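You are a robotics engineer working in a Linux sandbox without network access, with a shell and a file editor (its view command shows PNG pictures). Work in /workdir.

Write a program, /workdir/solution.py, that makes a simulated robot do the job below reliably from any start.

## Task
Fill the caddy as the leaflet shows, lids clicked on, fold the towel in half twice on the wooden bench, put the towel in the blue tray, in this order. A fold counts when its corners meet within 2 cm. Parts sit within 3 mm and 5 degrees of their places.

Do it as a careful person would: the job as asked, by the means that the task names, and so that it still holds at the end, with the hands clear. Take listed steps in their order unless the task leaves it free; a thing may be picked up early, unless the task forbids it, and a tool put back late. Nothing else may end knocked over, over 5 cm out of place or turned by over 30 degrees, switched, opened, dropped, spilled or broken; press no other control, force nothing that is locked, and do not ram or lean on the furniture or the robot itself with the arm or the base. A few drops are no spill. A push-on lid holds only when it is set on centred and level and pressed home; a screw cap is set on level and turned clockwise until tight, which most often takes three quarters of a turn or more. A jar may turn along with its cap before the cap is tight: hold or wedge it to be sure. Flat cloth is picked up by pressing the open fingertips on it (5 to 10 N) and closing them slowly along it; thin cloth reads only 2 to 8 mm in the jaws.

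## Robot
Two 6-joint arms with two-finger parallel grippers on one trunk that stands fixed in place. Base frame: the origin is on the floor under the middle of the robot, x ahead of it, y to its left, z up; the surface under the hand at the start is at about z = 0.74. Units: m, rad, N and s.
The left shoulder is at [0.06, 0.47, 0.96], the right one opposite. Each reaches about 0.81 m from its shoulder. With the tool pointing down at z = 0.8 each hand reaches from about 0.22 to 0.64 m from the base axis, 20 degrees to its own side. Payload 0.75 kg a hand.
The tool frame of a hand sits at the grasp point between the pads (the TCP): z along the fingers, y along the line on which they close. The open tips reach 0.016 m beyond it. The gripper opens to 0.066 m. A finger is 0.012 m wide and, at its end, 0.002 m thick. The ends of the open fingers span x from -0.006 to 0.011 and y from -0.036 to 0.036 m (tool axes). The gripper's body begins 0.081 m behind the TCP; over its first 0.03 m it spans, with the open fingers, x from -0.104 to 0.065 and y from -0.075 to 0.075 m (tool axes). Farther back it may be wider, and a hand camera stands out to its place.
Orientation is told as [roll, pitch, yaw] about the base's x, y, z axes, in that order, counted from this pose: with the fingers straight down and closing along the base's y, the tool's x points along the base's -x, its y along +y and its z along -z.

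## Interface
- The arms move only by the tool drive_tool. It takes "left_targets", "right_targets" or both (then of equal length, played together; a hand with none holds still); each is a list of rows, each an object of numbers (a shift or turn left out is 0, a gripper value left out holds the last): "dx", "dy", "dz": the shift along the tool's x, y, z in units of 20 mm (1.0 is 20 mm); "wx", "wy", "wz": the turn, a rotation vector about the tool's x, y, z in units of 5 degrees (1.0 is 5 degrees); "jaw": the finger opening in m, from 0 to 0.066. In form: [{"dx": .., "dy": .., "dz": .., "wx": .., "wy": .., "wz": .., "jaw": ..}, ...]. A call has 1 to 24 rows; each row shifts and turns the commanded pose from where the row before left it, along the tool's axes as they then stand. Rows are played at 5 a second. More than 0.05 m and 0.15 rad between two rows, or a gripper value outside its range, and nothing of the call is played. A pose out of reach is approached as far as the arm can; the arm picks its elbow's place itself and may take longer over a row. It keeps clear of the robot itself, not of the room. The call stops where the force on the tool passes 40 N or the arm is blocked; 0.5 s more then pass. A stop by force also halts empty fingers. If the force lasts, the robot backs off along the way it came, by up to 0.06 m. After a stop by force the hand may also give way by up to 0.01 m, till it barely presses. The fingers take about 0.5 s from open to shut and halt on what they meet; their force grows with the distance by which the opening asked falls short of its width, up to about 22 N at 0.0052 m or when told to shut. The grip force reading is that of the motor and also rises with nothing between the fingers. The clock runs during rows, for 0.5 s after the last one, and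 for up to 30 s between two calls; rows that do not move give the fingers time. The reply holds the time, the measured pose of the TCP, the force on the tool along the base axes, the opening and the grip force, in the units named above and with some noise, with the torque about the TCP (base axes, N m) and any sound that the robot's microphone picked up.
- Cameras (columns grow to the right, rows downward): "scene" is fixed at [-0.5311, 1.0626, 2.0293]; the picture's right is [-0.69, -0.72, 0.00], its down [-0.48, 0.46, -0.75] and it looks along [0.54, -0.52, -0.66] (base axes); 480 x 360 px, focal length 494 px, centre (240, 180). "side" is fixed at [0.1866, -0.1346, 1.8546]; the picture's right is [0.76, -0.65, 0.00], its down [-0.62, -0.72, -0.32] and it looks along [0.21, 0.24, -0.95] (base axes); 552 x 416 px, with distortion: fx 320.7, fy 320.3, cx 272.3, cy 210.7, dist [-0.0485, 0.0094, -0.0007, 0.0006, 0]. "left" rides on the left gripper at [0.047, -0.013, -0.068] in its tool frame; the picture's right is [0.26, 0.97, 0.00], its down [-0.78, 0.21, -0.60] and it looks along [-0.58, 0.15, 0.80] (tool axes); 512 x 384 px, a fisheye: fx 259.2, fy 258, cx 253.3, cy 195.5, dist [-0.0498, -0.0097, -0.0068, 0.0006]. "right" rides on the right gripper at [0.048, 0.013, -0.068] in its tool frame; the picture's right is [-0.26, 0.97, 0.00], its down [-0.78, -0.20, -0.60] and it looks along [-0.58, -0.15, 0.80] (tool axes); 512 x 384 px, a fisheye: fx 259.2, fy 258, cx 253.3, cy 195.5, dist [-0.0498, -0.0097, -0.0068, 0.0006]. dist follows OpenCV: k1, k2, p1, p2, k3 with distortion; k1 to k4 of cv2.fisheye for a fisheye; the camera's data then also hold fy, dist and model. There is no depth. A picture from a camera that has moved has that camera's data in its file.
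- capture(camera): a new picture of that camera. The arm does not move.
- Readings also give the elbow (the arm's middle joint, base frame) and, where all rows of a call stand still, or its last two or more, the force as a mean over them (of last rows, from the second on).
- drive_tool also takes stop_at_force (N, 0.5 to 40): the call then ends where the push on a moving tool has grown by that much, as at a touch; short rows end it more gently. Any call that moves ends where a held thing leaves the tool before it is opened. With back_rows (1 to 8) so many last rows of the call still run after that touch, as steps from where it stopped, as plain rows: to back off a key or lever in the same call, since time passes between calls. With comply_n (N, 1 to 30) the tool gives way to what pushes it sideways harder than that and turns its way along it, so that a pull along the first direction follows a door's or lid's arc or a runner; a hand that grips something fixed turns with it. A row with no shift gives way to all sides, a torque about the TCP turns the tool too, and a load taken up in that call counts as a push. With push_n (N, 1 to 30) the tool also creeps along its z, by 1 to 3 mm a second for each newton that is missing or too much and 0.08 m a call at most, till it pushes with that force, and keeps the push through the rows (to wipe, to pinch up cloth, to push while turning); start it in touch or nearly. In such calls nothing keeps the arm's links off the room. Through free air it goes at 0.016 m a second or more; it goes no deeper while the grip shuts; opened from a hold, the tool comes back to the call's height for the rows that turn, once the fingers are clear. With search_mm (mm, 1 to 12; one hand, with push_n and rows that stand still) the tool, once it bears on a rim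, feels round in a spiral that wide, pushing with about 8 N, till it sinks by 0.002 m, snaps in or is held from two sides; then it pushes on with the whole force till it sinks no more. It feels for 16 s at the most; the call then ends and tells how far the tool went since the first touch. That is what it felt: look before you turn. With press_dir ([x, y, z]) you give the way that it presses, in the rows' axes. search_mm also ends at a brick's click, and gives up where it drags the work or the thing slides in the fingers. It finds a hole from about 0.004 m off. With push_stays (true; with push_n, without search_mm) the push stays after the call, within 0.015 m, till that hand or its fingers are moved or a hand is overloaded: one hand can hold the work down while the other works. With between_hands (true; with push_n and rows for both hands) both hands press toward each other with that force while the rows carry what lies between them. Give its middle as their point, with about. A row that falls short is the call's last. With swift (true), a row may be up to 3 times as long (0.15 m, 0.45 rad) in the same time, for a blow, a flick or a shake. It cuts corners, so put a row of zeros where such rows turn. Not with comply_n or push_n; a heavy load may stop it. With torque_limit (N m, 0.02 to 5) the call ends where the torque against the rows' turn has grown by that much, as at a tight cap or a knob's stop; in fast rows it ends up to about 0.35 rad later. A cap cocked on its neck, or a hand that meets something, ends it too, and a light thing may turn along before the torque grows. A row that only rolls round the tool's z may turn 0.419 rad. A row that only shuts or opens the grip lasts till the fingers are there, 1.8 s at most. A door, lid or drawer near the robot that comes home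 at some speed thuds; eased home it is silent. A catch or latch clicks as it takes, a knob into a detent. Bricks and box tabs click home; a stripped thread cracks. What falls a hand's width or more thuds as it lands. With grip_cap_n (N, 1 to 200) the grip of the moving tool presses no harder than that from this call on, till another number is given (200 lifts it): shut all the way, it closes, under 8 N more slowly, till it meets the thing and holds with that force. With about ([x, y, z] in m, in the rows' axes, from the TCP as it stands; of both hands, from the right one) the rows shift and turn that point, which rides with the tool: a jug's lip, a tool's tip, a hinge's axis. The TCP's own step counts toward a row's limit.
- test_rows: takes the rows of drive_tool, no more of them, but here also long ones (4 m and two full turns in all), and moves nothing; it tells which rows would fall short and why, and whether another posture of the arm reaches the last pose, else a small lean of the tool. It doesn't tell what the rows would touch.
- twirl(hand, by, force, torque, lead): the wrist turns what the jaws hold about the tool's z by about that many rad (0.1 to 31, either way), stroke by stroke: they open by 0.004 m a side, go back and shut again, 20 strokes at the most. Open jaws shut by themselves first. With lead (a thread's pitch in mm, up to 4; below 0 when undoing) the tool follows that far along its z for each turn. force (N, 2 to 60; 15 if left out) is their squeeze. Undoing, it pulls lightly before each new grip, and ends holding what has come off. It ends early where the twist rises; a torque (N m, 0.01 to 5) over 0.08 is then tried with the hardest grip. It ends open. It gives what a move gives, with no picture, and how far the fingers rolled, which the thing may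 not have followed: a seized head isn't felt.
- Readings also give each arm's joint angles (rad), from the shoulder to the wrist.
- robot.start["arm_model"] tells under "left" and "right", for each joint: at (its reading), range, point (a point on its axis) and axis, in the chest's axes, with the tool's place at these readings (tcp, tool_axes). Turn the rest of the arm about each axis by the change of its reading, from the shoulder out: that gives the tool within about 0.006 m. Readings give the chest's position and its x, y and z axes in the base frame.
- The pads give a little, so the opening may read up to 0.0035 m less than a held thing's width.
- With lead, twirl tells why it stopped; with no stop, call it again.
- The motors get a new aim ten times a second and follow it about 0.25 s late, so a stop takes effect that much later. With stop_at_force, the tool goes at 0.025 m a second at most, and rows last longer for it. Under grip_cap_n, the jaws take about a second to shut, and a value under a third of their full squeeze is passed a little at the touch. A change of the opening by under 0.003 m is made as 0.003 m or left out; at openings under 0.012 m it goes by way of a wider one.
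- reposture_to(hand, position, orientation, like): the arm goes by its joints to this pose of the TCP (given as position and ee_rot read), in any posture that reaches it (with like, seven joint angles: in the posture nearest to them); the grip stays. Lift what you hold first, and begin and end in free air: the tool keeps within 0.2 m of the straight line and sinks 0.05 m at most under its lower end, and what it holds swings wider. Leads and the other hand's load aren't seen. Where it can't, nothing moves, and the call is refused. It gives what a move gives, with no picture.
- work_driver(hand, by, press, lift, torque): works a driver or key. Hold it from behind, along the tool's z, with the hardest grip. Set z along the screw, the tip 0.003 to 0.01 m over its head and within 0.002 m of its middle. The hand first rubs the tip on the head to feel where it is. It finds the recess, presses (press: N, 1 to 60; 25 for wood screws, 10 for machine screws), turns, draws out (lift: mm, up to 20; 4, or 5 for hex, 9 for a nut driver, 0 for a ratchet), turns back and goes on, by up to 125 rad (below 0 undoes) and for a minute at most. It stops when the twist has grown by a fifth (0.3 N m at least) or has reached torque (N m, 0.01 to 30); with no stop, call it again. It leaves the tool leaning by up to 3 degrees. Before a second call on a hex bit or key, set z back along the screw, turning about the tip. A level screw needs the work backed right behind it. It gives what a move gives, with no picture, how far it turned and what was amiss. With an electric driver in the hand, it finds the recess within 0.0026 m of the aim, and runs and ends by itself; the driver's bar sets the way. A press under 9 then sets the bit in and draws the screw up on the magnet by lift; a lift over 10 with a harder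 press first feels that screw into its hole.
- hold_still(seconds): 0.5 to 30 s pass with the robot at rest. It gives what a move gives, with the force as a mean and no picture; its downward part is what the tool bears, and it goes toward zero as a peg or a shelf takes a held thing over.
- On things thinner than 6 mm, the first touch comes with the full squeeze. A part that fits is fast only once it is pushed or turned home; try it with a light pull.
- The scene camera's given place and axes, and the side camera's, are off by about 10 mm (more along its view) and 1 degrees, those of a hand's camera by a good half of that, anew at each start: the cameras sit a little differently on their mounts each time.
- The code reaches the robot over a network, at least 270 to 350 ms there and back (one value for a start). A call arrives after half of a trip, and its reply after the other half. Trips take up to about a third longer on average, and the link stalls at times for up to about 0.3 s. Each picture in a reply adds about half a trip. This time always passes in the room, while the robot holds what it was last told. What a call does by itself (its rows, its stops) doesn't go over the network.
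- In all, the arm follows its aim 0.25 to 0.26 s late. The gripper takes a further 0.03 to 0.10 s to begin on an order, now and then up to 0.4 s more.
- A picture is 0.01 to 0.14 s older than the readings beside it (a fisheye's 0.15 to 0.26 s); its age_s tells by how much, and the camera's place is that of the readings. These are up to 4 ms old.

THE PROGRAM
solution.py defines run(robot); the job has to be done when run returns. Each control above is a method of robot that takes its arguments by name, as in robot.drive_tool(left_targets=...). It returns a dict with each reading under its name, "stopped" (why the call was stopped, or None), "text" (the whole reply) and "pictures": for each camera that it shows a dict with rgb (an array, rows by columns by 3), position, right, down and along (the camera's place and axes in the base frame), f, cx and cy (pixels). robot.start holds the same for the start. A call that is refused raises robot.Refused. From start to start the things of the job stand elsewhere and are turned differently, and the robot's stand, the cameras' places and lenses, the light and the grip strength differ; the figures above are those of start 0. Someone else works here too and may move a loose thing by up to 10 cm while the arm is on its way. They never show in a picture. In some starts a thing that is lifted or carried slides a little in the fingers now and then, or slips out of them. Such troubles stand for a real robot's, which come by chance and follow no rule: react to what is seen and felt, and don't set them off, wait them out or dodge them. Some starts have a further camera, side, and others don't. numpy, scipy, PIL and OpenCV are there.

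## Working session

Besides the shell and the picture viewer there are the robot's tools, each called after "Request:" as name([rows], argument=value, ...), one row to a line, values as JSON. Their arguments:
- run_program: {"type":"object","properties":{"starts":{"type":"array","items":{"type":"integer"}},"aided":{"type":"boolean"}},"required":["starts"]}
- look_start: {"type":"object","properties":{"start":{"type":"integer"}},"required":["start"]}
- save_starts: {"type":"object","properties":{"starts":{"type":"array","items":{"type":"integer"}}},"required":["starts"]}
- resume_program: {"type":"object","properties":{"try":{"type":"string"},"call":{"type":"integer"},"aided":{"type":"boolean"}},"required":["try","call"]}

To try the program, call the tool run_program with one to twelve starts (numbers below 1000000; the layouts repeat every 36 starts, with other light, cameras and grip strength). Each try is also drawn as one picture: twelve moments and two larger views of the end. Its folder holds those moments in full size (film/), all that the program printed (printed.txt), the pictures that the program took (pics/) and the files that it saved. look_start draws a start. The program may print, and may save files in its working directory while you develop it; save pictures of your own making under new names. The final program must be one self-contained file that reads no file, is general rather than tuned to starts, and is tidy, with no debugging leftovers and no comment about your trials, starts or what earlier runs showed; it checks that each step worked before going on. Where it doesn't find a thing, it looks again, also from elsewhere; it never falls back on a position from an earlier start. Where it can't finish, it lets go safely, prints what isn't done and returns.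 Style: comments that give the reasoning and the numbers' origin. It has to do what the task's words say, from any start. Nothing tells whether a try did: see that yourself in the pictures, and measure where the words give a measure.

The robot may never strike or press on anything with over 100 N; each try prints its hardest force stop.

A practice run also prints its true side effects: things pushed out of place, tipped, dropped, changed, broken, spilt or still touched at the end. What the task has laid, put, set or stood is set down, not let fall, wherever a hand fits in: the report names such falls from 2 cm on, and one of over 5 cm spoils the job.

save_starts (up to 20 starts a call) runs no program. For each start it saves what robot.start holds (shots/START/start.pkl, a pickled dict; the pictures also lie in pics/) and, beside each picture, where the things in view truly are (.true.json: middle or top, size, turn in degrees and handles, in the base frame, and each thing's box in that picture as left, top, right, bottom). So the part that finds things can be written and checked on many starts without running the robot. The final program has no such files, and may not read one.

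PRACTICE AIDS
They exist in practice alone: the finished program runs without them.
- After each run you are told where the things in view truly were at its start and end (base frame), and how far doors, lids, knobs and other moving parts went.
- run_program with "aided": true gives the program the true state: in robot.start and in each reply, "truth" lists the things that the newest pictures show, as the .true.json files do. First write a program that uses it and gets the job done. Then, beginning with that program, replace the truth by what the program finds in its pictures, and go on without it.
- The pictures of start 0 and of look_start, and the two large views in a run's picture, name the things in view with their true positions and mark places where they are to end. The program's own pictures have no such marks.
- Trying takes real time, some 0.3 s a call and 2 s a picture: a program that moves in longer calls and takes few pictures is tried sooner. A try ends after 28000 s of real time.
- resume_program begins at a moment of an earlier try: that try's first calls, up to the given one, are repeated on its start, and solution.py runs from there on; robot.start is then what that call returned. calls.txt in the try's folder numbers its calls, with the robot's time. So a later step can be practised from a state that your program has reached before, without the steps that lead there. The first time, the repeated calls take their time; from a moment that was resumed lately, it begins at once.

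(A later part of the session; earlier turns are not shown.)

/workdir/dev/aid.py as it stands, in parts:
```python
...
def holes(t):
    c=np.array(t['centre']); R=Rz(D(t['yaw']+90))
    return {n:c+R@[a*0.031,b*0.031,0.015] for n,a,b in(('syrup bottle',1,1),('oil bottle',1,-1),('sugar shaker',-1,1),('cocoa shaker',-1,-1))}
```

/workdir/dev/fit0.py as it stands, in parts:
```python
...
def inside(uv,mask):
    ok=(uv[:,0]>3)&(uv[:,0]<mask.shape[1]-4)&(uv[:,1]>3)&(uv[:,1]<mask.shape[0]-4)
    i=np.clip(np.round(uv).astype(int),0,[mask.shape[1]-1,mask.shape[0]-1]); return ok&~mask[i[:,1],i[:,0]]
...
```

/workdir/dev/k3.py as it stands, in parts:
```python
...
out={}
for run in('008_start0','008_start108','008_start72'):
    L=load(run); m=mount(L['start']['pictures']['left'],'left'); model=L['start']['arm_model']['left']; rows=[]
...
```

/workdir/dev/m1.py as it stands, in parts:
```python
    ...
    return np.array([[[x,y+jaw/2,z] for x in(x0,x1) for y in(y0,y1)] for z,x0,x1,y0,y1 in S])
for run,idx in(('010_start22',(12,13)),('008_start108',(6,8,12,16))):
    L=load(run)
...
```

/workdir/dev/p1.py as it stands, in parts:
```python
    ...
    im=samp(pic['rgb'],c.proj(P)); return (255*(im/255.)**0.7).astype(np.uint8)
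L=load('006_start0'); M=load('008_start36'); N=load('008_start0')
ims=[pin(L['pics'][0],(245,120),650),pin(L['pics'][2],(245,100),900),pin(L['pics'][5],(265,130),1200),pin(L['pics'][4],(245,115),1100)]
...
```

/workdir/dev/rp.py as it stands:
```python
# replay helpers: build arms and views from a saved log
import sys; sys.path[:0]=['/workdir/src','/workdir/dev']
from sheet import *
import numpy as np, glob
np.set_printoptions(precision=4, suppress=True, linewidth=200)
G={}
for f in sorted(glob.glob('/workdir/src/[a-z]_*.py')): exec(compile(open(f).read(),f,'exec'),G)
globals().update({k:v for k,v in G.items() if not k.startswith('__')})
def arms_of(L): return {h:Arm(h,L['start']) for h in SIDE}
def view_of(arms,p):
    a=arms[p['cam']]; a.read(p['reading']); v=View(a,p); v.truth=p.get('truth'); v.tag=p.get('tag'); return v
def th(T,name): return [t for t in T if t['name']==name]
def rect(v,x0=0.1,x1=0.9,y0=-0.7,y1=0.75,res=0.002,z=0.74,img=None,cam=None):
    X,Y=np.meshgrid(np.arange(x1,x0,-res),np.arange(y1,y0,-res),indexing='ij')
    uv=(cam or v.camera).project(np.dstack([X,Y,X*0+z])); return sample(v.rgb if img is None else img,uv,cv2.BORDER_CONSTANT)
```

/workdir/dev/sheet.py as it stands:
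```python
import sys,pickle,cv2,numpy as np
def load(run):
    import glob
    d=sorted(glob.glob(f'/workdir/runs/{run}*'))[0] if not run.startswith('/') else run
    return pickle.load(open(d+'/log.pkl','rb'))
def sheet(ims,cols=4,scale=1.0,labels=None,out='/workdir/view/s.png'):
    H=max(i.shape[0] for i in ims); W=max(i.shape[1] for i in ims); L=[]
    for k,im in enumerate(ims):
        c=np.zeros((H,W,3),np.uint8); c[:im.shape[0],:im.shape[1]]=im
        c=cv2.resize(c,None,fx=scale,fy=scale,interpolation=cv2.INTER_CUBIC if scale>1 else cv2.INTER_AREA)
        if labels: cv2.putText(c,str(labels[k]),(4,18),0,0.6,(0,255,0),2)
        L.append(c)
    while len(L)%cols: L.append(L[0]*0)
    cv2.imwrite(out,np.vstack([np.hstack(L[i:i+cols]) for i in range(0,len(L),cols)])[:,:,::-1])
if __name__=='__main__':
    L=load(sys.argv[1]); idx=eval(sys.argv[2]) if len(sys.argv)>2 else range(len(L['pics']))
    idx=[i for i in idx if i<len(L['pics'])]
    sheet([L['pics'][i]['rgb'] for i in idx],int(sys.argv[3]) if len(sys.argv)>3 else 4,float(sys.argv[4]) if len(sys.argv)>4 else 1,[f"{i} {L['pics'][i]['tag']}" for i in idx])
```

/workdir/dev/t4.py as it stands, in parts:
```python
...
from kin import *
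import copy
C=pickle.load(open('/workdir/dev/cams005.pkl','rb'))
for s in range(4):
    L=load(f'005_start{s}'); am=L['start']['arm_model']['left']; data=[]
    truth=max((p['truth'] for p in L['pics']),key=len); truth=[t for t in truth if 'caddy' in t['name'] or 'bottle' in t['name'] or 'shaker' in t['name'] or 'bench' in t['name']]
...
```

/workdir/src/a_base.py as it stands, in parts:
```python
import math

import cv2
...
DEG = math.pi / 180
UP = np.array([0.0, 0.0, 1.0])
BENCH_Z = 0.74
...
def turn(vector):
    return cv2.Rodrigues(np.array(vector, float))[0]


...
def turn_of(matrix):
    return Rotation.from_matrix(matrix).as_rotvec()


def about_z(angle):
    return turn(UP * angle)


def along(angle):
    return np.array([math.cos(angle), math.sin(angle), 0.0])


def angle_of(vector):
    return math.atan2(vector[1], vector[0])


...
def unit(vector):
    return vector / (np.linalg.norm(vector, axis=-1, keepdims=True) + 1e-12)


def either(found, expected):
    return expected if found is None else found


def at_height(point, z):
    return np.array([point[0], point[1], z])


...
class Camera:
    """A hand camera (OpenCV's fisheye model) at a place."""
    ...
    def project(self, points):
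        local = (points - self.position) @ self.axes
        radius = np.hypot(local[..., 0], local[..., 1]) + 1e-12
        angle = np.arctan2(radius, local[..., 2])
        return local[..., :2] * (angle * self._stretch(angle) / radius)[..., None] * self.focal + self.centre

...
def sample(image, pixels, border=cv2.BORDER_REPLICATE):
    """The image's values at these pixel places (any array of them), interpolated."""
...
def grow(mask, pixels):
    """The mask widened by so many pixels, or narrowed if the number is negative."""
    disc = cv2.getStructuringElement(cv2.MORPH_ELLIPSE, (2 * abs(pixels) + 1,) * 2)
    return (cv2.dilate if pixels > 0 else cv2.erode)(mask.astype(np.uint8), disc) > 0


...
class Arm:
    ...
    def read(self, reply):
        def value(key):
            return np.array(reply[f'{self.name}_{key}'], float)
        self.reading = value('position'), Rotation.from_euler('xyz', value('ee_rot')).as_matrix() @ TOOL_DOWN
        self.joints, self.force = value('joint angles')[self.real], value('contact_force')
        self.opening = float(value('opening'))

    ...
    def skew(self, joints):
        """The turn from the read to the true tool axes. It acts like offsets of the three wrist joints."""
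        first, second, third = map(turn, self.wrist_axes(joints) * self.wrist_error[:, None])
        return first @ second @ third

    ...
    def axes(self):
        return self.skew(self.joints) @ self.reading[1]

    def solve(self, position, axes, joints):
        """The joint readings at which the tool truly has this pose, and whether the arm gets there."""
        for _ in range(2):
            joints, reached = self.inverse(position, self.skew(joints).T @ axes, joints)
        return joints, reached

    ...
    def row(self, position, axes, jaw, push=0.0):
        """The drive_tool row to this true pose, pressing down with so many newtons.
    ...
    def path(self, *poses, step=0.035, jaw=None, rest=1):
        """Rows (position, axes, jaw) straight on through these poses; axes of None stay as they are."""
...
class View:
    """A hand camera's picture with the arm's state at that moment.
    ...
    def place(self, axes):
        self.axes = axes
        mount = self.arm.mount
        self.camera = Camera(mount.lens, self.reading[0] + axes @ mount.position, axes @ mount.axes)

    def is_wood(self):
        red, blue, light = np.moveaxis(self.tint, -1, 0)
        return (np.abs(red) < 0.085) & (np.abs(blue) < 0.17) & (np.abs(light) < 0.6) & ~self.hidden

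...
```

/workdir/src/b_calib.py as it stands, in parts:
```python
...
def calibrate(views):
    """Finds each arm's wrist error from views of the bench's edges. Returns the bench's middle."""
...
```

View /workdir/view/s.png

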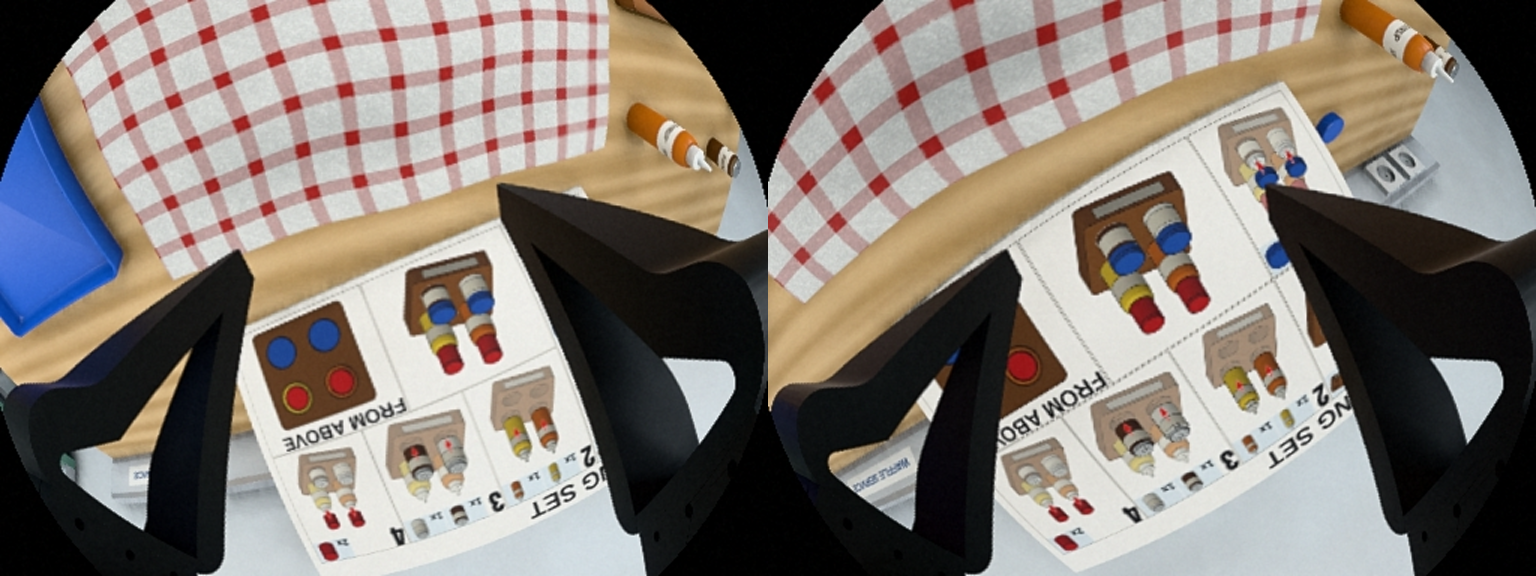

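```bash
cd /workdir; cat > src/c_shapes.py <<'E'


# ---------------------------------------------------------------- the rigid things and their edges

class Solid:
    """A rigid thing: the middle of its foot, and its axes with z up through it."""

    def __init__(self, foot, axes=np.eye(3)):
        self.foot, self.axes = np.array(foot, float), axes

    def local(self, points):
        return (points - self.foot) @ self.axes

    def world(self, points):
        return np.asarray(points) @ self.axes.T + self.foot

    def at(self, foot, axes=None):
        twin = copy.copy(self)
        twin.foot, twin.axes = np.array(foot, float), either(axes, self.axes)
        return twin

    def gap(self, points):
        """About how far these points are from the surface; negative inside."""
        return self.local_gap(self.local(points))


def circle(radius, z, angles):
    """Points of a level circle, and its direction at each."""
    cos, sin, zero = np.cos(angles), np.sin(angles), np.zeros(len(angles))
    return np.c_[radius * cos, radius * sin, zero + z], np.c_[-sin, cos, zero]


def line(start, end, spacing=0.003):
    """Points along a straight edge, and its direction at each."""
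    start, end = np.array(start, float), np.array(end, float)
    count = max(1, round(np.linalg.norm(end - start) / spacing))
    return start + (end - start) * (np.arange(count)[:, None] + 0.5) / count, np.tile(unit(end - start), (count, 1))


# Outlines from the foot up: height and radius (mm), and the paint from there on. Fitted to close-up pictures.
BOTTLE = [(0, 18.5, 'body'), (1.5, 20, 'body'), (40, 20, 'white'), (64, 20, 'body'), (78, 20, 'body'), (88, 15, 'body'),
          (88.1, 13, 'white'), (100, 13, 'white'), (100.1, 4.5, 'white'), (118, 2, 'white')]
SHAKER = [(0, 18.5, 'body'), (1.5, 20, 'body'), (26, 20, 'white'), (46, 20, 'body'), (52, 20, 'body'), (55, 18, 'body'),
          (55.1, 17.5, 'metal'), (64, 17.5, 'metal')]
BOTTLE_LID = [(0, 15.5, 'body'), (33, 15.5, 'body'), (34, 14.5, 'body')]
SHAKER_LID = [(0, 20.5, 'body'), (13, 20.5, 'body'), (14, 19.5, 'body')]


class Part(Solid):
    """A bottle, shaker or lid: a turned shape."""

    def __init__(self, name, outline, colour):
        super().__init__([0, 0, BENCH_Z])
        self.name, self.colour = name, colour
        self.levels, self.radii = np.array([row[:2] for row in outline], float).T / 1000
        self.paints = [colour if row[2] == 'body' else row[2] for row in outline]
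        self.height, self.radius = self.levels[-1], self.radii.max()
        self.slopes = np.diff(self.radii) / np.diff(self.levels)

    def local_gap(self, points):
        radius, z = np.hypot(points[..., 0], points[..., 1])[..., None], points[..., 2:]
        within = np.clip(z, self.levels[:-1], self.levels[1:])
        out = radius - self.radii[:-1] - self.slopes * (within - self.levels[:-1])
        return np.where(within == z, out / np.hypot(1, self.slopes), np.hypot(np.maximum(out, 0), z - within)).min(-1)

    def edges(self, eye):
        """The outline as seen from the eye, and the borders between paints (all in the part's axes)."""
        distance, bearing = math.hypot(*eye[:2]), angle_of(eye)
        # A stretch faces the eye at those angles from the eye's bearing whose cosine is over this limit.
        limits = (self.radii[:-1] + self.slopes * (eye[2] - self.levels[:-1])) / distance
        found = []
        for k in np.flatnonzero((np.abs(limits) < 1) & (np.diff(self.levels) > 0.002)):
            for angle in bearing + np.array([-1, 1]) * math.acos(limits[k]):
                found.append(line(*(along(angle) * self.radii[i] + UP * self.levels[i] for i in (k, k + 1))))
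        limits = np.r_[np.sign(eye[2]) * 2, limits, np.sign(self.height - eye[2]) * 2]    # with the foot and the top
        for k, (z, radius) in enumerate(zip(self.levels, self.radii)):
            angles = np.linspace(-math.pi, math.pi, max(4, round(radius * 2100)), endpoint=False)
            below, above = np.cos(angles) > limits[k], np.cos(angles) > limits[k + 1]
            shown = (below != above) | (below & (k > 0 and self.paints[k] != self.paints[k - 1]))
            found.append(circle(radius, z, bearing + angles[shown]))
        return found


class Caddy(Solid):
    """A block with four holes. Its x axis points away from the side that has the label."""
    HALF, TOP, FLOOR, PITCH, HOLE = 0.066, 0.030, 0.008, 0.031, 0.021
    HOLES = np.array([[1, 1, 0], [1, -1, 0], [-1, 1, 0], [-1, -1, 0]]) * PITCH + UP * FLOOR
    name = 'caddy'

    def local_gap(self, points):
        x, y, z = np.abs(points[..., 0]), np.abs(points[..., 1]), points[..., 2]
        block = np.maximum(np.maximum(x, y) - self.HALF, z - self.TOP)
        return np.maximum(block, np.minimum(self.HOLE - np.hypot(x - self.PITCH, y - self.PITCH), z - self.FLOOR))

    def edges(self, eye):
        found = []
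        for quarter in range(4):
            way, other = along(quarter * 90 * DEG), along((quarter + 1) * 90 * DEG)
            middle = way * self.HALF + UP * self.TOP
            found.append(line(middle - other * 0.054, middle + other * 0.054, 0.004))     # the corners are rounded
            points, ways = circle(self.HOLE, self.TOP, np.arange(0, 360, 10) * DEG)
            found.append((points + (way + other) * self.PITCH, ways))
        return found


def unblocked(points, eye, solids, margin):
    """Which of the points the eye sees past these solids, each taken as so much larger."""
    reach = np.geomspace(0.002, 0.25, 40)[:, None]
    rays = points[:, None] + unit(eye - points)[:, None] * reach
    clear = np.ones(len(points), bool)
    for solid in solids:
        clear &= solid.gap(rays).min(1) > margin
    return clear


def shown_edges(view, solid, others):
    """The solid's edge points that the view shows, as pixels, their normals and the points themselves."""
    camera = view.camera
    points, ways = (np.vstack(column) for column in zip(*solid.edges(solid.local(camera.position))))
    points, ways = solid.world(points), ways @ solid.axes.T
    pixels = camera.project(points)
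    shown = sample(view.clear, pixels, cv2.BORDER_CONSTANT) > 0.99
    shown[shown] = (unblocked(points[shown], camera.position, [solid], -0.0002)
                    & unblocked(points[shown], camera.position, others, 0.0015))
    normals = unit(camera.project(points + ways * 1e-4) - pixels)[:, ::-1] * [1, -1]
    return pixels[shown], normals[shown], points[shown]


def fit(view, solid, others, shift, twist, axes=np.eye(3), pivot=None):
    """The solid moved so that its edges lie on those of the picture, and the share of them that then do.

    shift and twist tell how far off its place (m) and turn (rad) may be, along and about the given axes.
    """
    spread = np.r_[shift, twist]
    pivot = solid.foot if pivot is None else pivot

    def moved(x):
        rotation = turn(axes @ (x[3:] * spread[3:]))
        return solid.at(pivot + axes @ (x[:3] * spread[:3]) + rotation @ (solid.foot - pivot), rotation @ solid.axes)

    def linearised(x):
        pixels, normals, points = shown_edges(view, moved(x), others)
        steps = np.concatenate([np.tile(axes.T[:, None], (1, len(points), 1)), np.cross(axes.T[:, None], points - pivot)])
        return pixels, normals, (view.camera.project(points + steps * 1e-4) - pixels) * (spread / 1e-4)[:, None, None]

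    pixels, normals, slopes = linearised(np.zeros(6))
    if len(pixels) < 20:
        return solid, 0.0
    # First many random poses, to find the one that has the most contrast across its edges.
    x = np.zeros(6)
    for scale in (1.0, 0.3):
        tries = x + np.random.default_rng(0).normal(size=(1500, 6)) * scale
        tensor = sample(view.contrast, pixels + np.einsum('tk,kni->tni', tries, slopes))
        across = np.einsum('tnk,nk->tn', tensor, normals[:, [0, 0, 1]] * normals[:, [0, 1, 1]] * [1, 2, 1])
        x = tries[np.argmax(np.sqrt(np.maximum(across, 0)).mean(1) * (1 - 0.004 * (tries ** 2).sum(1)))]
    # Then each point goes to the steepest change of colour near it.
    for span in (3.0, 2.0, 1.5, 1.5):
        pixels, normals, slopes = linearised(x)
        if len(pixels) < 20:
            return solid, 0.0
        steps = np.arange(-span - 1.25, span + 1.26, 0.25)
        profile = sample(view.smooth, pixels[:, None] + normals[:, None] * steps[:, None])
        change = np.linalg.norm(profile[:, 8:] - profile[:, :-8], axis=-1)
        peak = np.argmax(change[:, 1:-1], 1) + 1
        before, top, after = (change[np.arange(len(peak)), peak + k] for k in (-1, 0, 1))
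        misses = steps[4:-4][peak] + 0.125 * np.clip((after - before) / (2 * top - before - after + 1e-6), -1, 1)
        sure = (top >= before) & (top >= after) & (top > 5)
        matrix, step = np.einsum('kni,ni->nk', slopes, normals), np.zeros(6)
        for _ in range(4):      # neighbouring points err alike, so all together count as 40
            weights = sure * np.minimum(top / 20, 1) / (1 + ((misses - matrix @ step) / (span / 3)) ** 2)
            weights = weights * min(1, 40 / len(pixels)) / 0.4 ** 2
            step = np.linalg.solve(matrix.T * weights @ matrix + np.eye(6), matrix.T * weights @ misses - x)
        x = x + step
    fit.debug = pixels, normals, misses - matrix @ step, sure, x  #D
    return moved(x), np.mean(sure & (np.abs(misses - matrix @ step) < 0.8))
E
python - <<'E'
s=open('/workdir/src/a_base.py').read()
s=s.replace("import math\n","import copy\nimport functools\nimport math\n",1)
s=s.replace('''    def is_wood(self):''','''    @functools.cached_property
    def clear(self):
        """1 where an edge can be measured: away from the fingers and the picture's rim."""
        return np.pad(~grow(self.hidden, 3)[3:-3, 3:-3], 3).astype(np.float32)

    @functools.cached_property
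    def smooth(self):
        return cv2.GaussianBlur(self.rgb.astype(np.float32), (0, 0), 0.7)

    @functools.cached_property
    def contrast(self):
        """The colour gradient's products xx, xy and yy, scaled so that faint edges count nearly as much as hard ones."""
        soft = cv2.GaussianBlur(self.smooth, (0, 0), 1.0)
        down, right = np.gradient(soft, axis=(0, 1))
        tensor = np.dstack([(a * b).sum(-1) for a, b in ((right, right), (right, down), (down, down))])
        return tensor * self.clear[..., None] / (np.sqrt(tensor[..., :1] + tensor[..., 2:]) + 3) ** 1.3

    def is_wood(self):''')
open('/workdir/src/a_base.py','w').write(s)
E
cat > dev/pp.py <<'E'
from rp import *
KINDS={'syrup bottle':(BOTTLE,'orange'),'oil bottle':(BOTTLE,'yellow'),'sugar shaker':(SHAKER,'white'),'cocoa shaker':(SHAKER,'brown'),'bottle lid':(BOTTLE_LID,'red'),'shaker lid':(SHAKER_LID,'blue')}
def solids(T):
    out=[]
    for t in T:
        if t['name'] in KINDS:
            p=Part(t['name'],*KINDS[t['name']]); out.append(p.at(np.array(t['centre'])-UP*p.height/2))
        elif t['name']=='topping caddy': out.append(Caddy(at_height(t['centre'],0.74),about_z((t['yaw']+90)*DEG)))
    return out
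def overlay(v,items,scale=4,pad=12,box=None):
    P=np.vstack([i[0] for i in items]); lo=np.maximum(P.min(0)-pad,0).astype(int); hi=np.minimum(P.max(0)+pad,[511,383]).astype(int)
    if box: scale=min(box/(hi-lo+1).max(),8)
    im=cv2.resize(v.rgb[lo[1]:hi[1]+1,lo[0]:hi[0]+1],None,fx=scale,fy=scale,interpolation=cv2.INTER_CUBIC)
    for px,n,miss,sure in items:
        for p,m,s in zip(px,miss,sure):
            q=((p-lo+0.5)*scale-0.5)*8; cv2.circle(im,(int(q[0]),int(q[1])),9,(0,255,0) if s and abs(m)<0.8 else (255,0,255),-1,shift=3)
    return im
def old_views(run):
    L=load(run); arms=arms_of(L); P=[p for p in L['pics'] if p['cam']=='left']
    V=[view_of(arms,p) for p in P]; 
    calibrate([v for v in V if v.tag=='cal'] or V)
    for v in V:
        if v.tag!='cal': v.place(v.arm.skew(v.joints)@v.reading[1])
    return V
E
cat > dev/q3.py <<'E'
from pp import *
import time
V=old_views('008_start0'); print(np.degrees(V[0].arm.wrist_error))
ims=[]
for i,name in [(4,'syrup'),(6,'syrup'),(9,'caddy'),(12,'syrup'),(13,'sugar'),(15,'sugar'),(21,'bottle lid'),(23,'bottle lid'),(25,'syrup'),(33,'shaker lid'),(33,'cocoa'),(18,'caddy')]:
    v=V[i]; S=solids(v.truth); c=[s for s in S if name in s.name]; s=min(c,key=lambda s:np.linalg.norm(s.foot-v.reading[0]))
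    t=time.time(); f,q=fit(v,s,[o for o in S if o is not s],[0.005]*3,[0.03,0.03,0.03])
    print(i,name,round(q,2),((f.foot-s.foot)*1000).round(1),np.degrees(turn_of(f.axes@s.axes.T)).round(1),len(fit.debug[0]),round(time.time()-t,2))
    ims.append(overlay(v,[fit.debug[:4]],box=380))
sheet(ims,4)
E
cd dev; python q3.py
```

```text
[ 1.7958 -1.0119  2.3135]
4 syrup 0.44 [ 6.4 -2.8 -7.3] [-1.2 -0.1  0. ] 170 0.16
6 syrup 0.45 [ 0.9 -0.6  2.8] [ 0.5  4.  -0. ] 140 0.14
9 caddy 0.98 [ 0.8 -1.7 -0.9] [-0.  -0.2 -0.7] 106 0.13
12 syrup 0.46 [ 6.3 -3.2 -5.7] [-1.5 -0.7  0. ] 142 0.19
13 sugar 0.78 [ 1.1 -1.3 -1.4] [ 1.1 -1.8 -0. ] 101 0.17
15 sugar 0.72 [-0.3 -1.3 -1.3] [-1.5  0.5  0. ] 67 0.11
21 bottle lid 0.87 [ 1.2 -1.5 -2.4] [ 0.2  0.6 -0. ] 55 0.09
23 bottle lid 1.0 [ 0.4 -0.3 -1.5] [-0.2  0.1  0. ] 28 0.07
25 syrup 0.45 [ 5.1  1.7 -2.5] [ 0.7 -0.6 -0. ] 129 0.17
33 shaker lid 1.0 [ 3.1  0.  -3. ] [-0.7 -0.  -0. ] 51 0.08
33 cocoa 0.62 [ 4.1  2.5 -5.6] [-3.7  1.8  0. ] 143 0.12
18 caddy 0.69 [-0.6 -2.5 -0.3] [-0.6 -0.3 -0.1] 119 0.14
```

View /workdir/view/s.png

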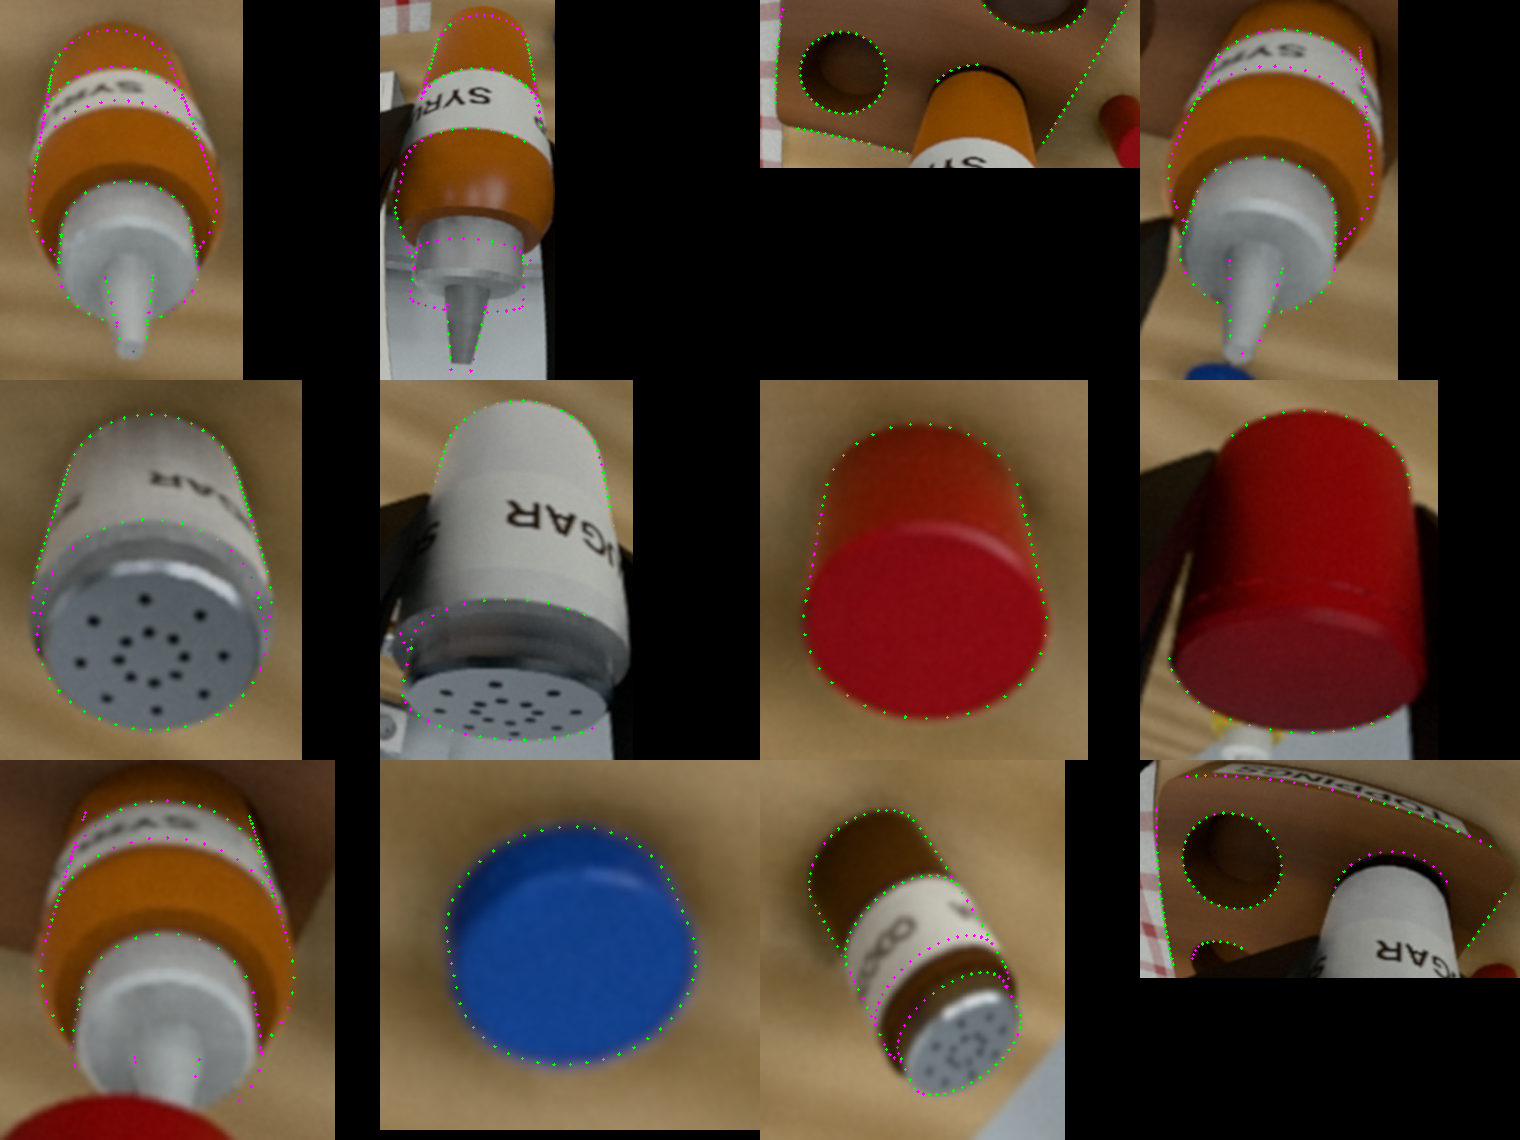

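```bash
cd /workdir/dev; cat > q4.py <<'E'
from pp import *
import pp,time
V=[]
for r in ['008_start0','008_start36','008_start72','008_start108','006_start0']: V+=old_views(r)
def make(kind,p):
    if kind=='bottle':
        return [(0,20-p[0],'body'),(p[0],20,'body'),(p[1],20,'white'),(p[2],20,'body'),(p[3],20,'body'),(p[4],p[5],'body'),(p[6],p[7],'body'),(p[6]+.1,p[8],'white'),(p[9],p[8],'white'),(p[9]+.1,p[10],'white'),(118,p[11],'white')]
    if kind=='shaker':
        return [(0,20-p[0],'body'),(p[0],20,'body'),(p[1],20,'white'),(p[2],20,'body'),(p[3],20,'body'),(p[4],p[5],'body'),(p[4]+.1,p[6],'metal'),(64-p[7],p[6],'metal'),(64,p[6]-p[7],'metal')]
    return [(0,p[0],'body'),(p[1]-p[2],p[0],'body'),(p[1],p[0]-p[2],'body')]
P0={'bottle':[1,40,66,80,84,18.5,88,15,13,100,4.5,2],'shaker':[1,26,48,53,55,18,17.5,.7],'bottle lid':[15.5,34,.7],'shaker lid':[20.5,14,.7]}
for kind in sys.argv[1].split(','):
  p=np.array(P0[kind],float)
  obs=[]
  for v in V:
    S=solids(v.truth)
    for s in S:
        t=[t for t in v.truth if t['name']==s.name][0]
        if s.name.endswith(kind) and np.linalg.norm(s.foot+UP*s.height/2-v.camera.position)<0.2 and t.get('tilt',0)<2:
            o=[o for o in S if o is not s]
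            if len(shown_edges(v,s,o)[0])>(45 if 'lid' in kind else 80): obs.append([v,s,o,s])
  obs=obs[::max(1,len(obs)//36)]
  print(kind,len(obs))
  for it in range(7):
    H=np.eye(len(p))/1.0**2; g=np.zeros(len(p)); Q=[]; ims=[]; D=[]
    rows=lambda p:np.array([r[:2] for r in make(kind,p)],float)
    dV=np.array([(rows(p+np.eye(len(p))[k]*.01)-rows(p))/.01 for k in range(len(p))])  # k,vertex,(z,r)
    for ob in obs:
        v,s,o,s0=ob; s=Part(s.name,make(kind,p),s.colour).at(s0.foot)
        sh=np.array([0.003,0.003,0.002]); tw=np.array([0.02]*3)
        f,q=fit(v,s,o,sh,tw); Q.append(q); D.append(f.foot-s.foot)
        if q==0: continue
        ims.append(overlay(v,[fit.debug[:4]],box=300))
        px,n,pts=shown_edges(v,f,o); span=4 if it<3 else 2
        st=np.arange(-span-1,span+1.01,.25); pr=sample(v.smooth,px[:,None]+n[:,None]*st[:,None]); ch=np.linalg.norm(pr[:,8:]-pr[:,:-8],axis=-1); k=np.argmax(ch,1); m=st[4:-4][k]; w=(k>0)*(k<ch.shape[1]-1)*np.minimum(ch.max(1)/20,1)/(1+(m/(span/2))**2)/.5**2*min(1,40/len(px))
        l=f.local(pts); rad=unit(l*[1,1,0])@f.axes.T
        dz=((v.camera.project(pts+f.axes[:,2]*1e-4)-px)*n).sum(1)*10; dr=((v.camera.project(pts+rad*1e-4)-px)*n).sum(1)*10
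        Js=np.array([np.interp(l[:,2],f.levels,d[:,0])*dz+np.interp(l[:,2],f.levels,d[:,1])*dr for d in dV]).T
        E=np.eye(3); Jp=np.array([((v.camera.project(pts+e*1e-4)-px)*n).sum(1)*1e4*a for e,a in zip(E,sh)]+[((v.camera.project(pts+np.cross(e,pts-f.foot)*1e-4)-px)*n).sum(1)*1e4*a for e,a in zip(E,tw)]).T
        x=fit.debug[4]; A=np.linalg.inv(Jp.T*w@Jp+np.eye(6)); B=Js.T*w@Jp
        H+=Js.T*w@Js-B@A@B.T; g+=Js.T*w@m-B@A@(Jp.T*w@m-x)
    p+=np.linalg.solve(H,g); p[-1]=max(p[-1],.1); p[0]=max(p[0],.1); print(it,p.round(2),np.mean(Q).round(2),(np.mean(D,0)*1000).round(1),(np.std(D,0)*1000).round(1))
  sheet(ims[::max(1,len(ims)//10)][:10],5,out=f'/workdir/view/{kind.replace(" ","_")}.png')
E
time python q4.py "bottle,shaker,bottle lid,shaker lid"
```

```text
Traceback (most recent call last):
  File "/workdir/dev/q4.py", line 18, in <module>
    t=[t for t in v.truth if t['name']==s.name][0]
      ~~~~~~~~~~~~~~~~~~~~~~~~~~~~~~~~~~~~~~~~~^^^
IndexError: list index out of range

real	0m16.355s
user	0m16.126s
sys	0m1.556s
```

```bash
cd /workdir/dev; sed -i "s/t=\[t for t in v.truth if t\['name'\]==s.name\]\[0\]/t=([t for t in v.truth if t['name']==s.name] or [{}])[0]/" q4.py; time python q4.py "bottle,shaker,bottle lid,shaker lid"; python -c "
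import cv2,numpy as np
cv2.imwrite('/workdir/view/s.png',np.vstack([cv2.resize(i,(1400,int(i.shape[0]*1400/i.shape[1]))) for i in [cv2.imread(f'/workdir/view/{k}.png') for k in ('bottle','shaker')]]))"
```

```text
bottle 54
0 [  0.22  43.45  68.32  78.09  85.2   17.56  88.88  14.53  12.42 100.41   4.8    1.83] 0.48 [ 3.4 -0.1 -0.8] [2.2 1.8 2.5]
1 [  0.1   47.26  70.36  77.77  85.89  17.17  89.48  13.93  12.14 100.52   4.91   1.77] 0.59 [ 2.8 -0.6 -0.4] [2.  1.7 1.7]
2 [  0.46  49.17  71.66  77.78  86.66  16.92  89.92  13.73  12.02 100.56   4.92   1.84] 0.68 [ 1.8 -0.9  0.2] [1.1 1.3 1.1]
3 [  0.96  49.79  72.15  77.62  87.1   16.77  90.    13.78  11.99 100.54   4.93   1.87] 0.74 [ 1.5 -1.1  0.2] [0.9 1.3 0.8]
4 [  1.44  50.3   72.68  77.62  87.61  16.66  90.08  14.13  11.98 100.52   4.99   1.94] 0.75 [ 1.3 -1.1  0.1] [1.  1.2 0.7]
5 [  1.62  50.77  73.17  77.69  88.25  16.46  89.62  15.08  11.94 100.59   5.02   1.97] 0.78 [ 1.3 -1.2 -0.1] [0.9 1.2 0.6]
6 [  1.56  50.92  73.32  77.56  88.33  16.41  89.29  15.63  11.91 100.53   5.03   1.98] 0.82 [ 1.1 -1.2 -0.2] [0.8 1.2 0.6]
shaker 19
0 [ 1.48 26.22 48.39 53.66 53.94 19.34 17.28  1.11] 0.68 [ 1.1 -1.4 -0.4] [0.9 1.7 1.7]
1 [ 1.4  26.22 48.5  54.41 53.44 19.34 16.97  1.14] 0.7 [ 0.8 -1.5 -0. ] [1.  1.7 1.3]
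2 [ 1.14 27.12 49.79 54.46 53.86 19.31 16.8   1.9 ] 0.65 [ 0.9 -1.5 -0.1] [1.  1.7 1.4]
3 [ 1.7  27.5  49.94 55.25 54.76 18.9  16.74  1.78] 0.68 [ 0.8 -1.6  0.3] [1.  1.7 0.5]
4 [ 1.77 27.96 50.46 55.74 55.43 18.66 16.7   1.56] 0.67 [ 0.7 -1.6  0.5] [1.  1.8 0.7]
5 [ 1.91 28.29 50.82 55.96 55.75 18.55 16.69  1.48] 0.7 [ 0.7 -1.6  0.3] [1.  1.7 0.5]
6 [ 1.96 28.46 51.02 56.01 55.96 18.44 16.68  1.45] 0.7 [ 0.7 -1.6  0.3] [1.  1.7 0.6]
bottle lid 59
0 [15.07 33.58  0.44] 0.9 [ 2.7 -0.7 -2.4] [1.  1.4 1.1]
1 [15.04 33.62  0.41] 0.92 [ 1.1 -1.9 -0.1] [1.  1.  0.7]
2 [15.04 33.57  0.34] 0.92 [ 1.  -2.  -0.1] [1.  1.  0.7]
3 [15.05 33.66  0.45] 0.91 [ 1.  -2.  -0.1] [1.  1.  0.7]
4 [15.05 33.69  0.5 ] 0.92 [ 1.1 -1.9 -0.1] [1.  1.  0.7]
5 [15.05 33.67  0.48] 0.92 [ 1.1 -1.9 -0.1] [1.  1.  0.7]
6 [15.05 33.67  0.48] 0.91 [ 1.1 -2.  -0.1] [1.  1.  0.7]
shaker lid 11
0 [20.28 14.31  1.4 ] 0.98 [ 1.6 -2.7 -1.7] [1.7 2.5 0.6]
1 [20.28 14.51  1.59] 0.98 [ 0.5 -3.2 -0.2] [1.5 2.5 0.6]
2 [20.28 14.49  1.57] 0.98 [ 0.5 -3.2 -0.2] [1.4 2.5 0.6]
3 [20.29 14.45  1.58] 0.98 [ 0.5 -3.2 -0.2] [1.5 2.5 0.6]
4 [20.29 14.54  1.68] 0.98 [ 0.5 -3.2 -0.2] [1.5 2.5 0.6]
5 [20.3  14.41  1.55] 0.98 [ 0.5 -3.2 -0.2] [1.5 2.5 0.6]
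6 [20.3  14.37  1.5 ] 0.98 [ 0.5 -3.2 -0.2] [1.5 2.5 0.6]
real	2m22.416s
user	2m23.000s
sys	0m4.546s
```

View /workdir/view/s.png

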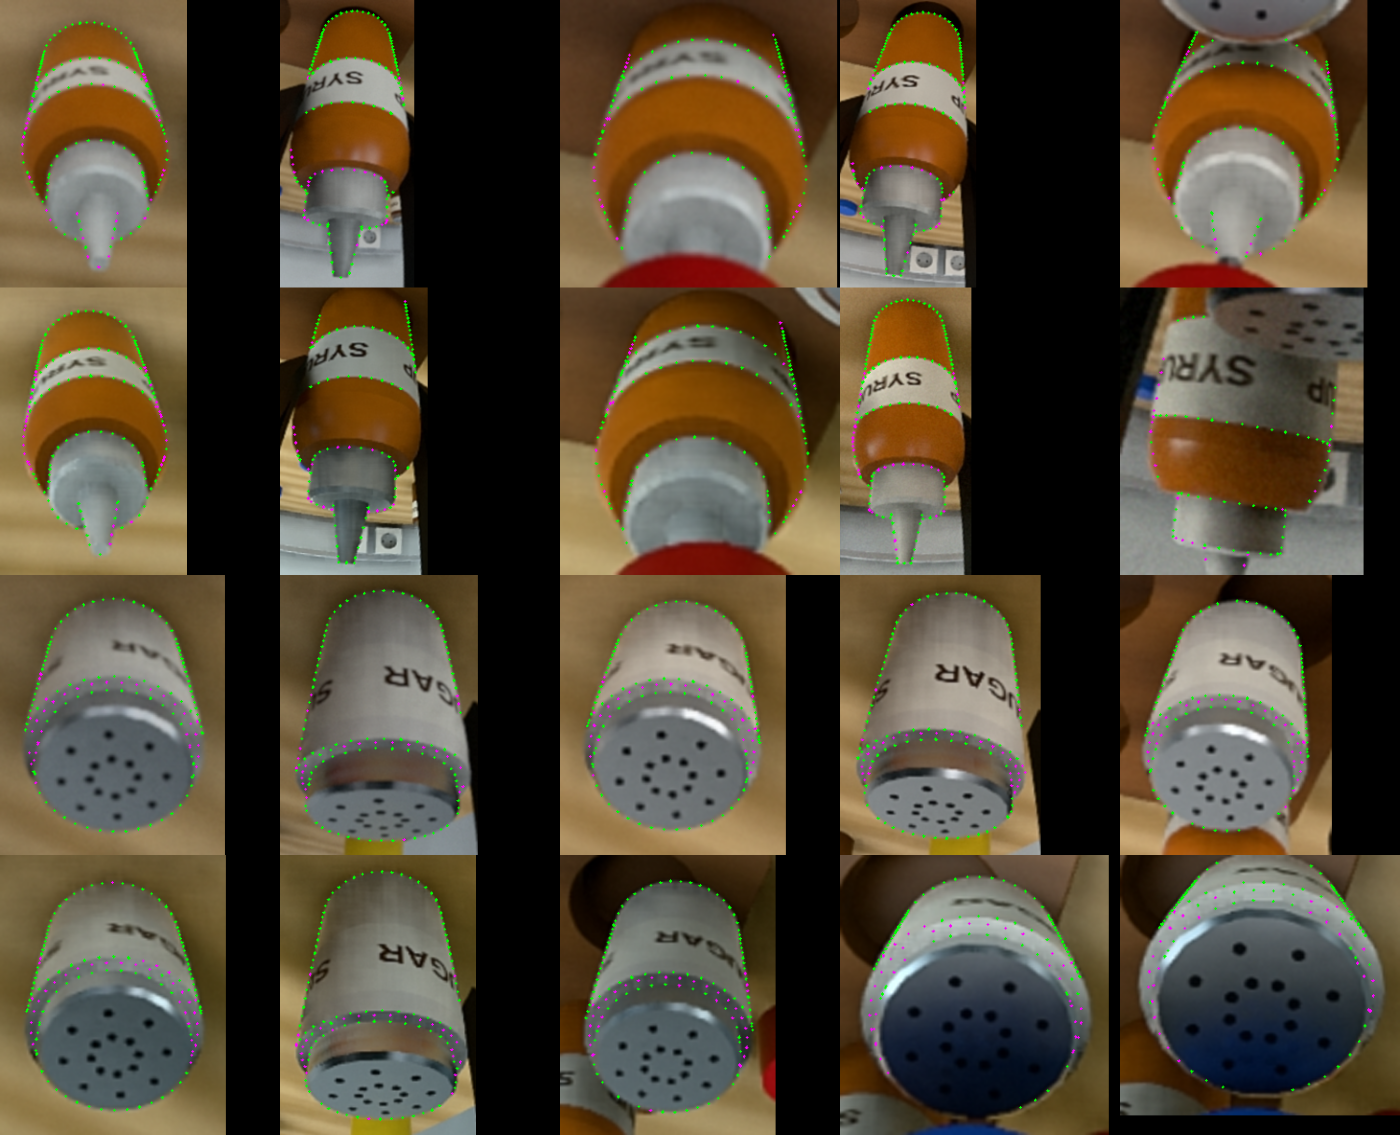

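```bash
cd /workdir; python - <<'E'
s=open('src/c_shapes.py').read()
a=s.index("BOTTLE = ["); b=s.index("class Part(")
s=s[:a]+'''BOTTLE = [(0, 18.5, 'body'), (1.5, 20, 'body'), (51, 20, 'white'), (73.3, 20, 'body'), (78, 20, 'body'),
          (84, 18.7, 'body'), (89.2, 15.7, 'body'), (89.3, 11.9, 'white'), (100.5, 11.9, 'white'), (100.6, 5, 'white'),
          (118, 2, 'white')]
SHAKER = [(0, 18, 'body'), (2, 20, 'body'), (28.5, 20, 'white'), (51, 20, 'body'), (55, 20, 'body'), (56, 19, 'body'),
          (56.1, 16.7, 'metal'), (62.5, 16.7, 'metal'), (64, 15.2, 'metal')]
BOTTLE_LID = [(0, 15.05, 'body'), (33.2, 15.05, 'body'), (33.7, 14.55, 'body')]
SHAKER_LID = [(0, 20.3, 'body'), (12.9, 20.3, 'body'), (14.4, 18.8, 'body')]


'''+s[b:]
open('src/c_shapes.py','w').write(s)
E
cd dev; cat > q5.py <<'E'
from pp import *
import os
os.makedirs('cache',exist_ok=True)
runs=sorted(glob.glob('/workdir/runs/0[12]*'))[int(sys.argv[1])::2]
for d in runs:
    n=d.split('/')[-1]
    if os.path.exists(f'cache/{n}.pkl') or not os.path.exists(d+'/log.pkl'): continue
    L=load(d); P=[p for p in L['pics'] if p['tag']=='cal'][:6]
    if len(P)<6 or not L['start'].get('truth'): continue
    arms=arms_of(L); V=[view_of(arms,p) for p in P]; calibrate(V)
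    a=arms['left']; a.read(L['start']); v=View(a,L['start']['pictures']['left']); v.truth=L['start']['truth']; v.tag='start'; V.append(v)
    pickle.dump(dict(truth=L['start']['truth'],views=[dict(rgb=v.rgb,hidden=v.hidden,wood=v.wood,lens={k:x for k,x in v.camera.lens.items() if k!='rgb'},p=v.camera.position,R=v.camera.axes,arm=v.arm.name,tag=v.tag) for v in V]),open(f'cache/{n}.pkl','wb'))
E
time (OMP_NUM_THREADS=1 python q5.py 0 & OMP_NUM_THREADS=1 python q5.py 1; wait); ls cache | wc -l; ls cache | sed 's/.*start//;s/.pkl//' | sort -n -u | wc -l
```

```text
92
65
real	0m58.406s
user	1m47.094s
sys	0m4.237s
```

```bash
cd /workdir/dev; cat >> pp.py <<'E'
def cached(f):
    D=pickle.load(open(f,'rb')); V=[]
    for d in D['views']:
        v=View.__new__(View); v.rgb,v.hidden,v.wood,v.tag,v.name=d['rgb'],d['hidden'],d['wood'],d['tag'],d['arm']; v.camera=Camera(d['lens'],d['p'],d['R']); v.truth=D['truth']
        logs=np.log(cv2.GaussianBlur(v.rgb.astype(np.float32),(0,0),0.8)+8); v.tint=(np.dstack([logs[...,0]-logs[...,1],logs[...,2]-logs[...,1],logs.mean(-1)])-v.wood).astype(np.float32); V.append(v)
    return V
def cache_files():
    F={}
    for f in sorted(glob.glob('/workdir/dev/cache/*.pkl')): F[int(f.split('start')[-1][:-4])]=f
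    return dict(sorted(F.items()))
E
cat > q6.py <<'E'
from pp import *
import collections
D=collections.defaultdict(list); rng=np.random.default_rng(0)
for n,f in cache_files().items():
    for v in cached(f):
        if v.name!='left': continue
        S=solids(v.truth); eye=v.camera.position
        for s in S:
            if np.linalg.norm(s.foot-eye)>0.5: continue
            o=[k for k in S if k is not s]
            g,q=fit(v,s,o,[0.003,0.003,0.001],[0.005]*3)
            if q<0.55: continue
            def add(name,P):
                P=g.world(P); px=v.camera.project(P); ok=(sample(v.clear,px,cv2.BORDER_CONSTANT)>.99)&unblocked(P,eye,o,0.004)&unblocked(P,eye,[g],-0.0002)
                if ok.any(): D[name].append(sample(v.tint,px[ok]))
            if s.name=='caddy':
                P=np.c_[rng.uniform(-.06,.06,(60,2)),np.full(60,.03)]; d=np.hypot(abs(P[:,0])-.031,abs(P[:,1])-.031)
                add('caddy',P[d>.025]); add('hole',P[d<.017]); 
            else:
                b=angle_of(g.local(eye)); e=g.local(eye)
                for k in range(len(s.levels)-1):
                    if s.levels[k+1]-s.levels[k]>0.009 and s.radii[k]>0.01:
                        z=rng.uniform(.3,.7,6)*(s.levels[k+1]-s.levels[k])+s.levels[k]; a=b+rng.uniform(-.7,.7,6)
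                        if np.hypot(*e[:2])>0.35*e[2]: add(s.paints[k] if s.paints[k]!='white' or s.colour=='white' and k!=2 else ('label' if s.radii[k]>.015 else 'neck'),np.c_[s.radii[k]*np.cos(a),s.radii[k]*np.sin(a),z])
                if s.radii[-1]>0.01: add(s.paints[-1]+' top',np.c_[rng.uniform(-.007,.007,(6,2)),np.full(6,s.height)])
                P=np.c_[0.03*np.cos(b+np.array([-1.2,0,1.2])),0.03*np.sin(b+np.array([-1.2,0,1.2])),np.zeros(3)]; add('near',P)
D={k:np.vstack(v) for k,v in D.items()}; pickle.dump(D,open('paints.pkl','wb'))
for k,v in D.items(): print(f'{k:10s}',len(v),*[np.percentile(v[:,i],[2,16,50,84,98]).round(2) for i in range(3)])
E
time python q6.py; cat > q7.py <<'E'
import pickle,cv2,numpy as np
D=pickle.load(open('paints.pkl','rb')); im=np.full((700,1400,3),255,np.uint8)
C={'near':(150,200,230),'caddy':(40,80,140),'hole':(0,0,0),'orange':(0,140,255),'yellow':(0,220,220),'brown':(120,0,120),'white':(200,200,0),'label':(0,180,0),'neck':(120,220,120),'metal top':(128,128,128),'red':(0,0,255),'red top':(180,120,255),'blue':(255,0,0),'blue top':(255,160,100)}
for i,(k,c) in enumerate(C.items()):
    for a,b,l in D[k][::max(1,len(D[k])//700)]:
        cv2.circle(im,(int(350+a*170),int(350-b*170)),1,c,-1); cv2.circle(im,(int(1050+b*170),int(220-l*200)),1,c,-1)
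    cv2.putText(im,k,(5,20+i*18),0,0.5,c,2)
for t in np.arange(-2,2.1,.5):
    cv2.putText(im,str(t),(int(340+t*170),695),0,.4,(0,0,0)); cv2.putText(im,str(t),(int(1040+t*170),695),0,.4,(0,0,0)); cv2.putText(im,str(t),(665,int(353-t*170)),0,.4,(0,0,0)); cv2.putText(im,str(t),(1370,int(223-t*200)),0,.4,(0,0,0))
cv2.imwrite('../view/s.png',im)
E
python q7.py
```

```text
caddy      5741 [0.03 0.08 0.15 0.21 0.25] [-0.27 -0.14  0.02  0.15  0.22] [-0.75 -0.59 -0.41 -0.23 -0.09]
hole       3164 [-0.05  0.02  0.18  0.31  0.46] [-0.8  -0.36 -0.01  0.23  0.3 ] [-1.99 -1.51 -1.08 -0.66 -0.36]
red        1199 [0.68 0.89 1.09 1.33 1.55] [-0.96 -0.81 -0.67 -0.51 -0.27] [-1.65 -1.52 -1.4  -1.25 -1.06]
red top    1396 [0.56 1.35 1.58 1.75 1.94] [0.25 0.35 0.44 0.54 0.63] [-1.17 -1.02 -0.89 -0.73 -0.18]
near       2608 [-0.03 -0.01  0.01  0.03  0.06] [-0.19 -0.09 -0.03  0.02  0.09] [-0.41 -0.24 -0.12 -0.01  0.1 ]
orange     546 [0.35 0.39 0.42 0.44 0.46] [-1.92 -1.76 -1.63 -1.38 -1.  ] [-1.24 -1.15 -1.06 -0.93 -0.73]
label      2033 [-0.19 -0.14 -0.12 -0.09 -0.05] [0.13 0.19 0.23 0.27 0.32] [-0.33 -0.11  0.07  0.25  0.41]
neck       881 [-0.21 -0.17 -0.14 -0.1  -0.04] [0.15 0.21 0.26 0.3  0.35] [-0.12  0.04  0.19  0.3   0.41]
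yellow     541 [-0.05 -0.01  0.01  0.02  0.05] [-1.84 -1.69 -1.53 -1.29 -1.01] [-1.04 -0.78 -0.63 -0.46 -0.29]
white      451 [-0.16 -0.14 -0.12 -0.1  -0.06] [0.16 0.2  0.24 0.28 0.32] [-0.4  -0.22 -0.04  0.1   0.21]
metal top  996 [-0.3  -0.25 -0.23 -0.21 -0.14] [0.3  0.33 0.36 0.4  0.44] [-0.57 -0.35 -0.15 -0.02  0.12]
blue       1229 [-1.1  -0.86 -0.56 -0.34 -0.17] [0.61 0.78 0.92 1.05 1.12] [-1.21 -1.03 -0.85 -0.67 -0.49]
blue top   1499 [-1.36 -1.22 -1.08 -0.83 -0.35] [0.71 0.98 1.04 1.08 1.11] [-0.67 -0.61 -0.52 -0.42  0.02]
brown      552 [0.16 0.23 0.3  0.35 0.4 ] [-1.17 -1.06 -0.91 -0.64 -0.33] [-1.64 -1.55 -1.43 -1.23 -0.93]
real	2m29.917s
user	2m29.919s
sys	0m6.283s
```

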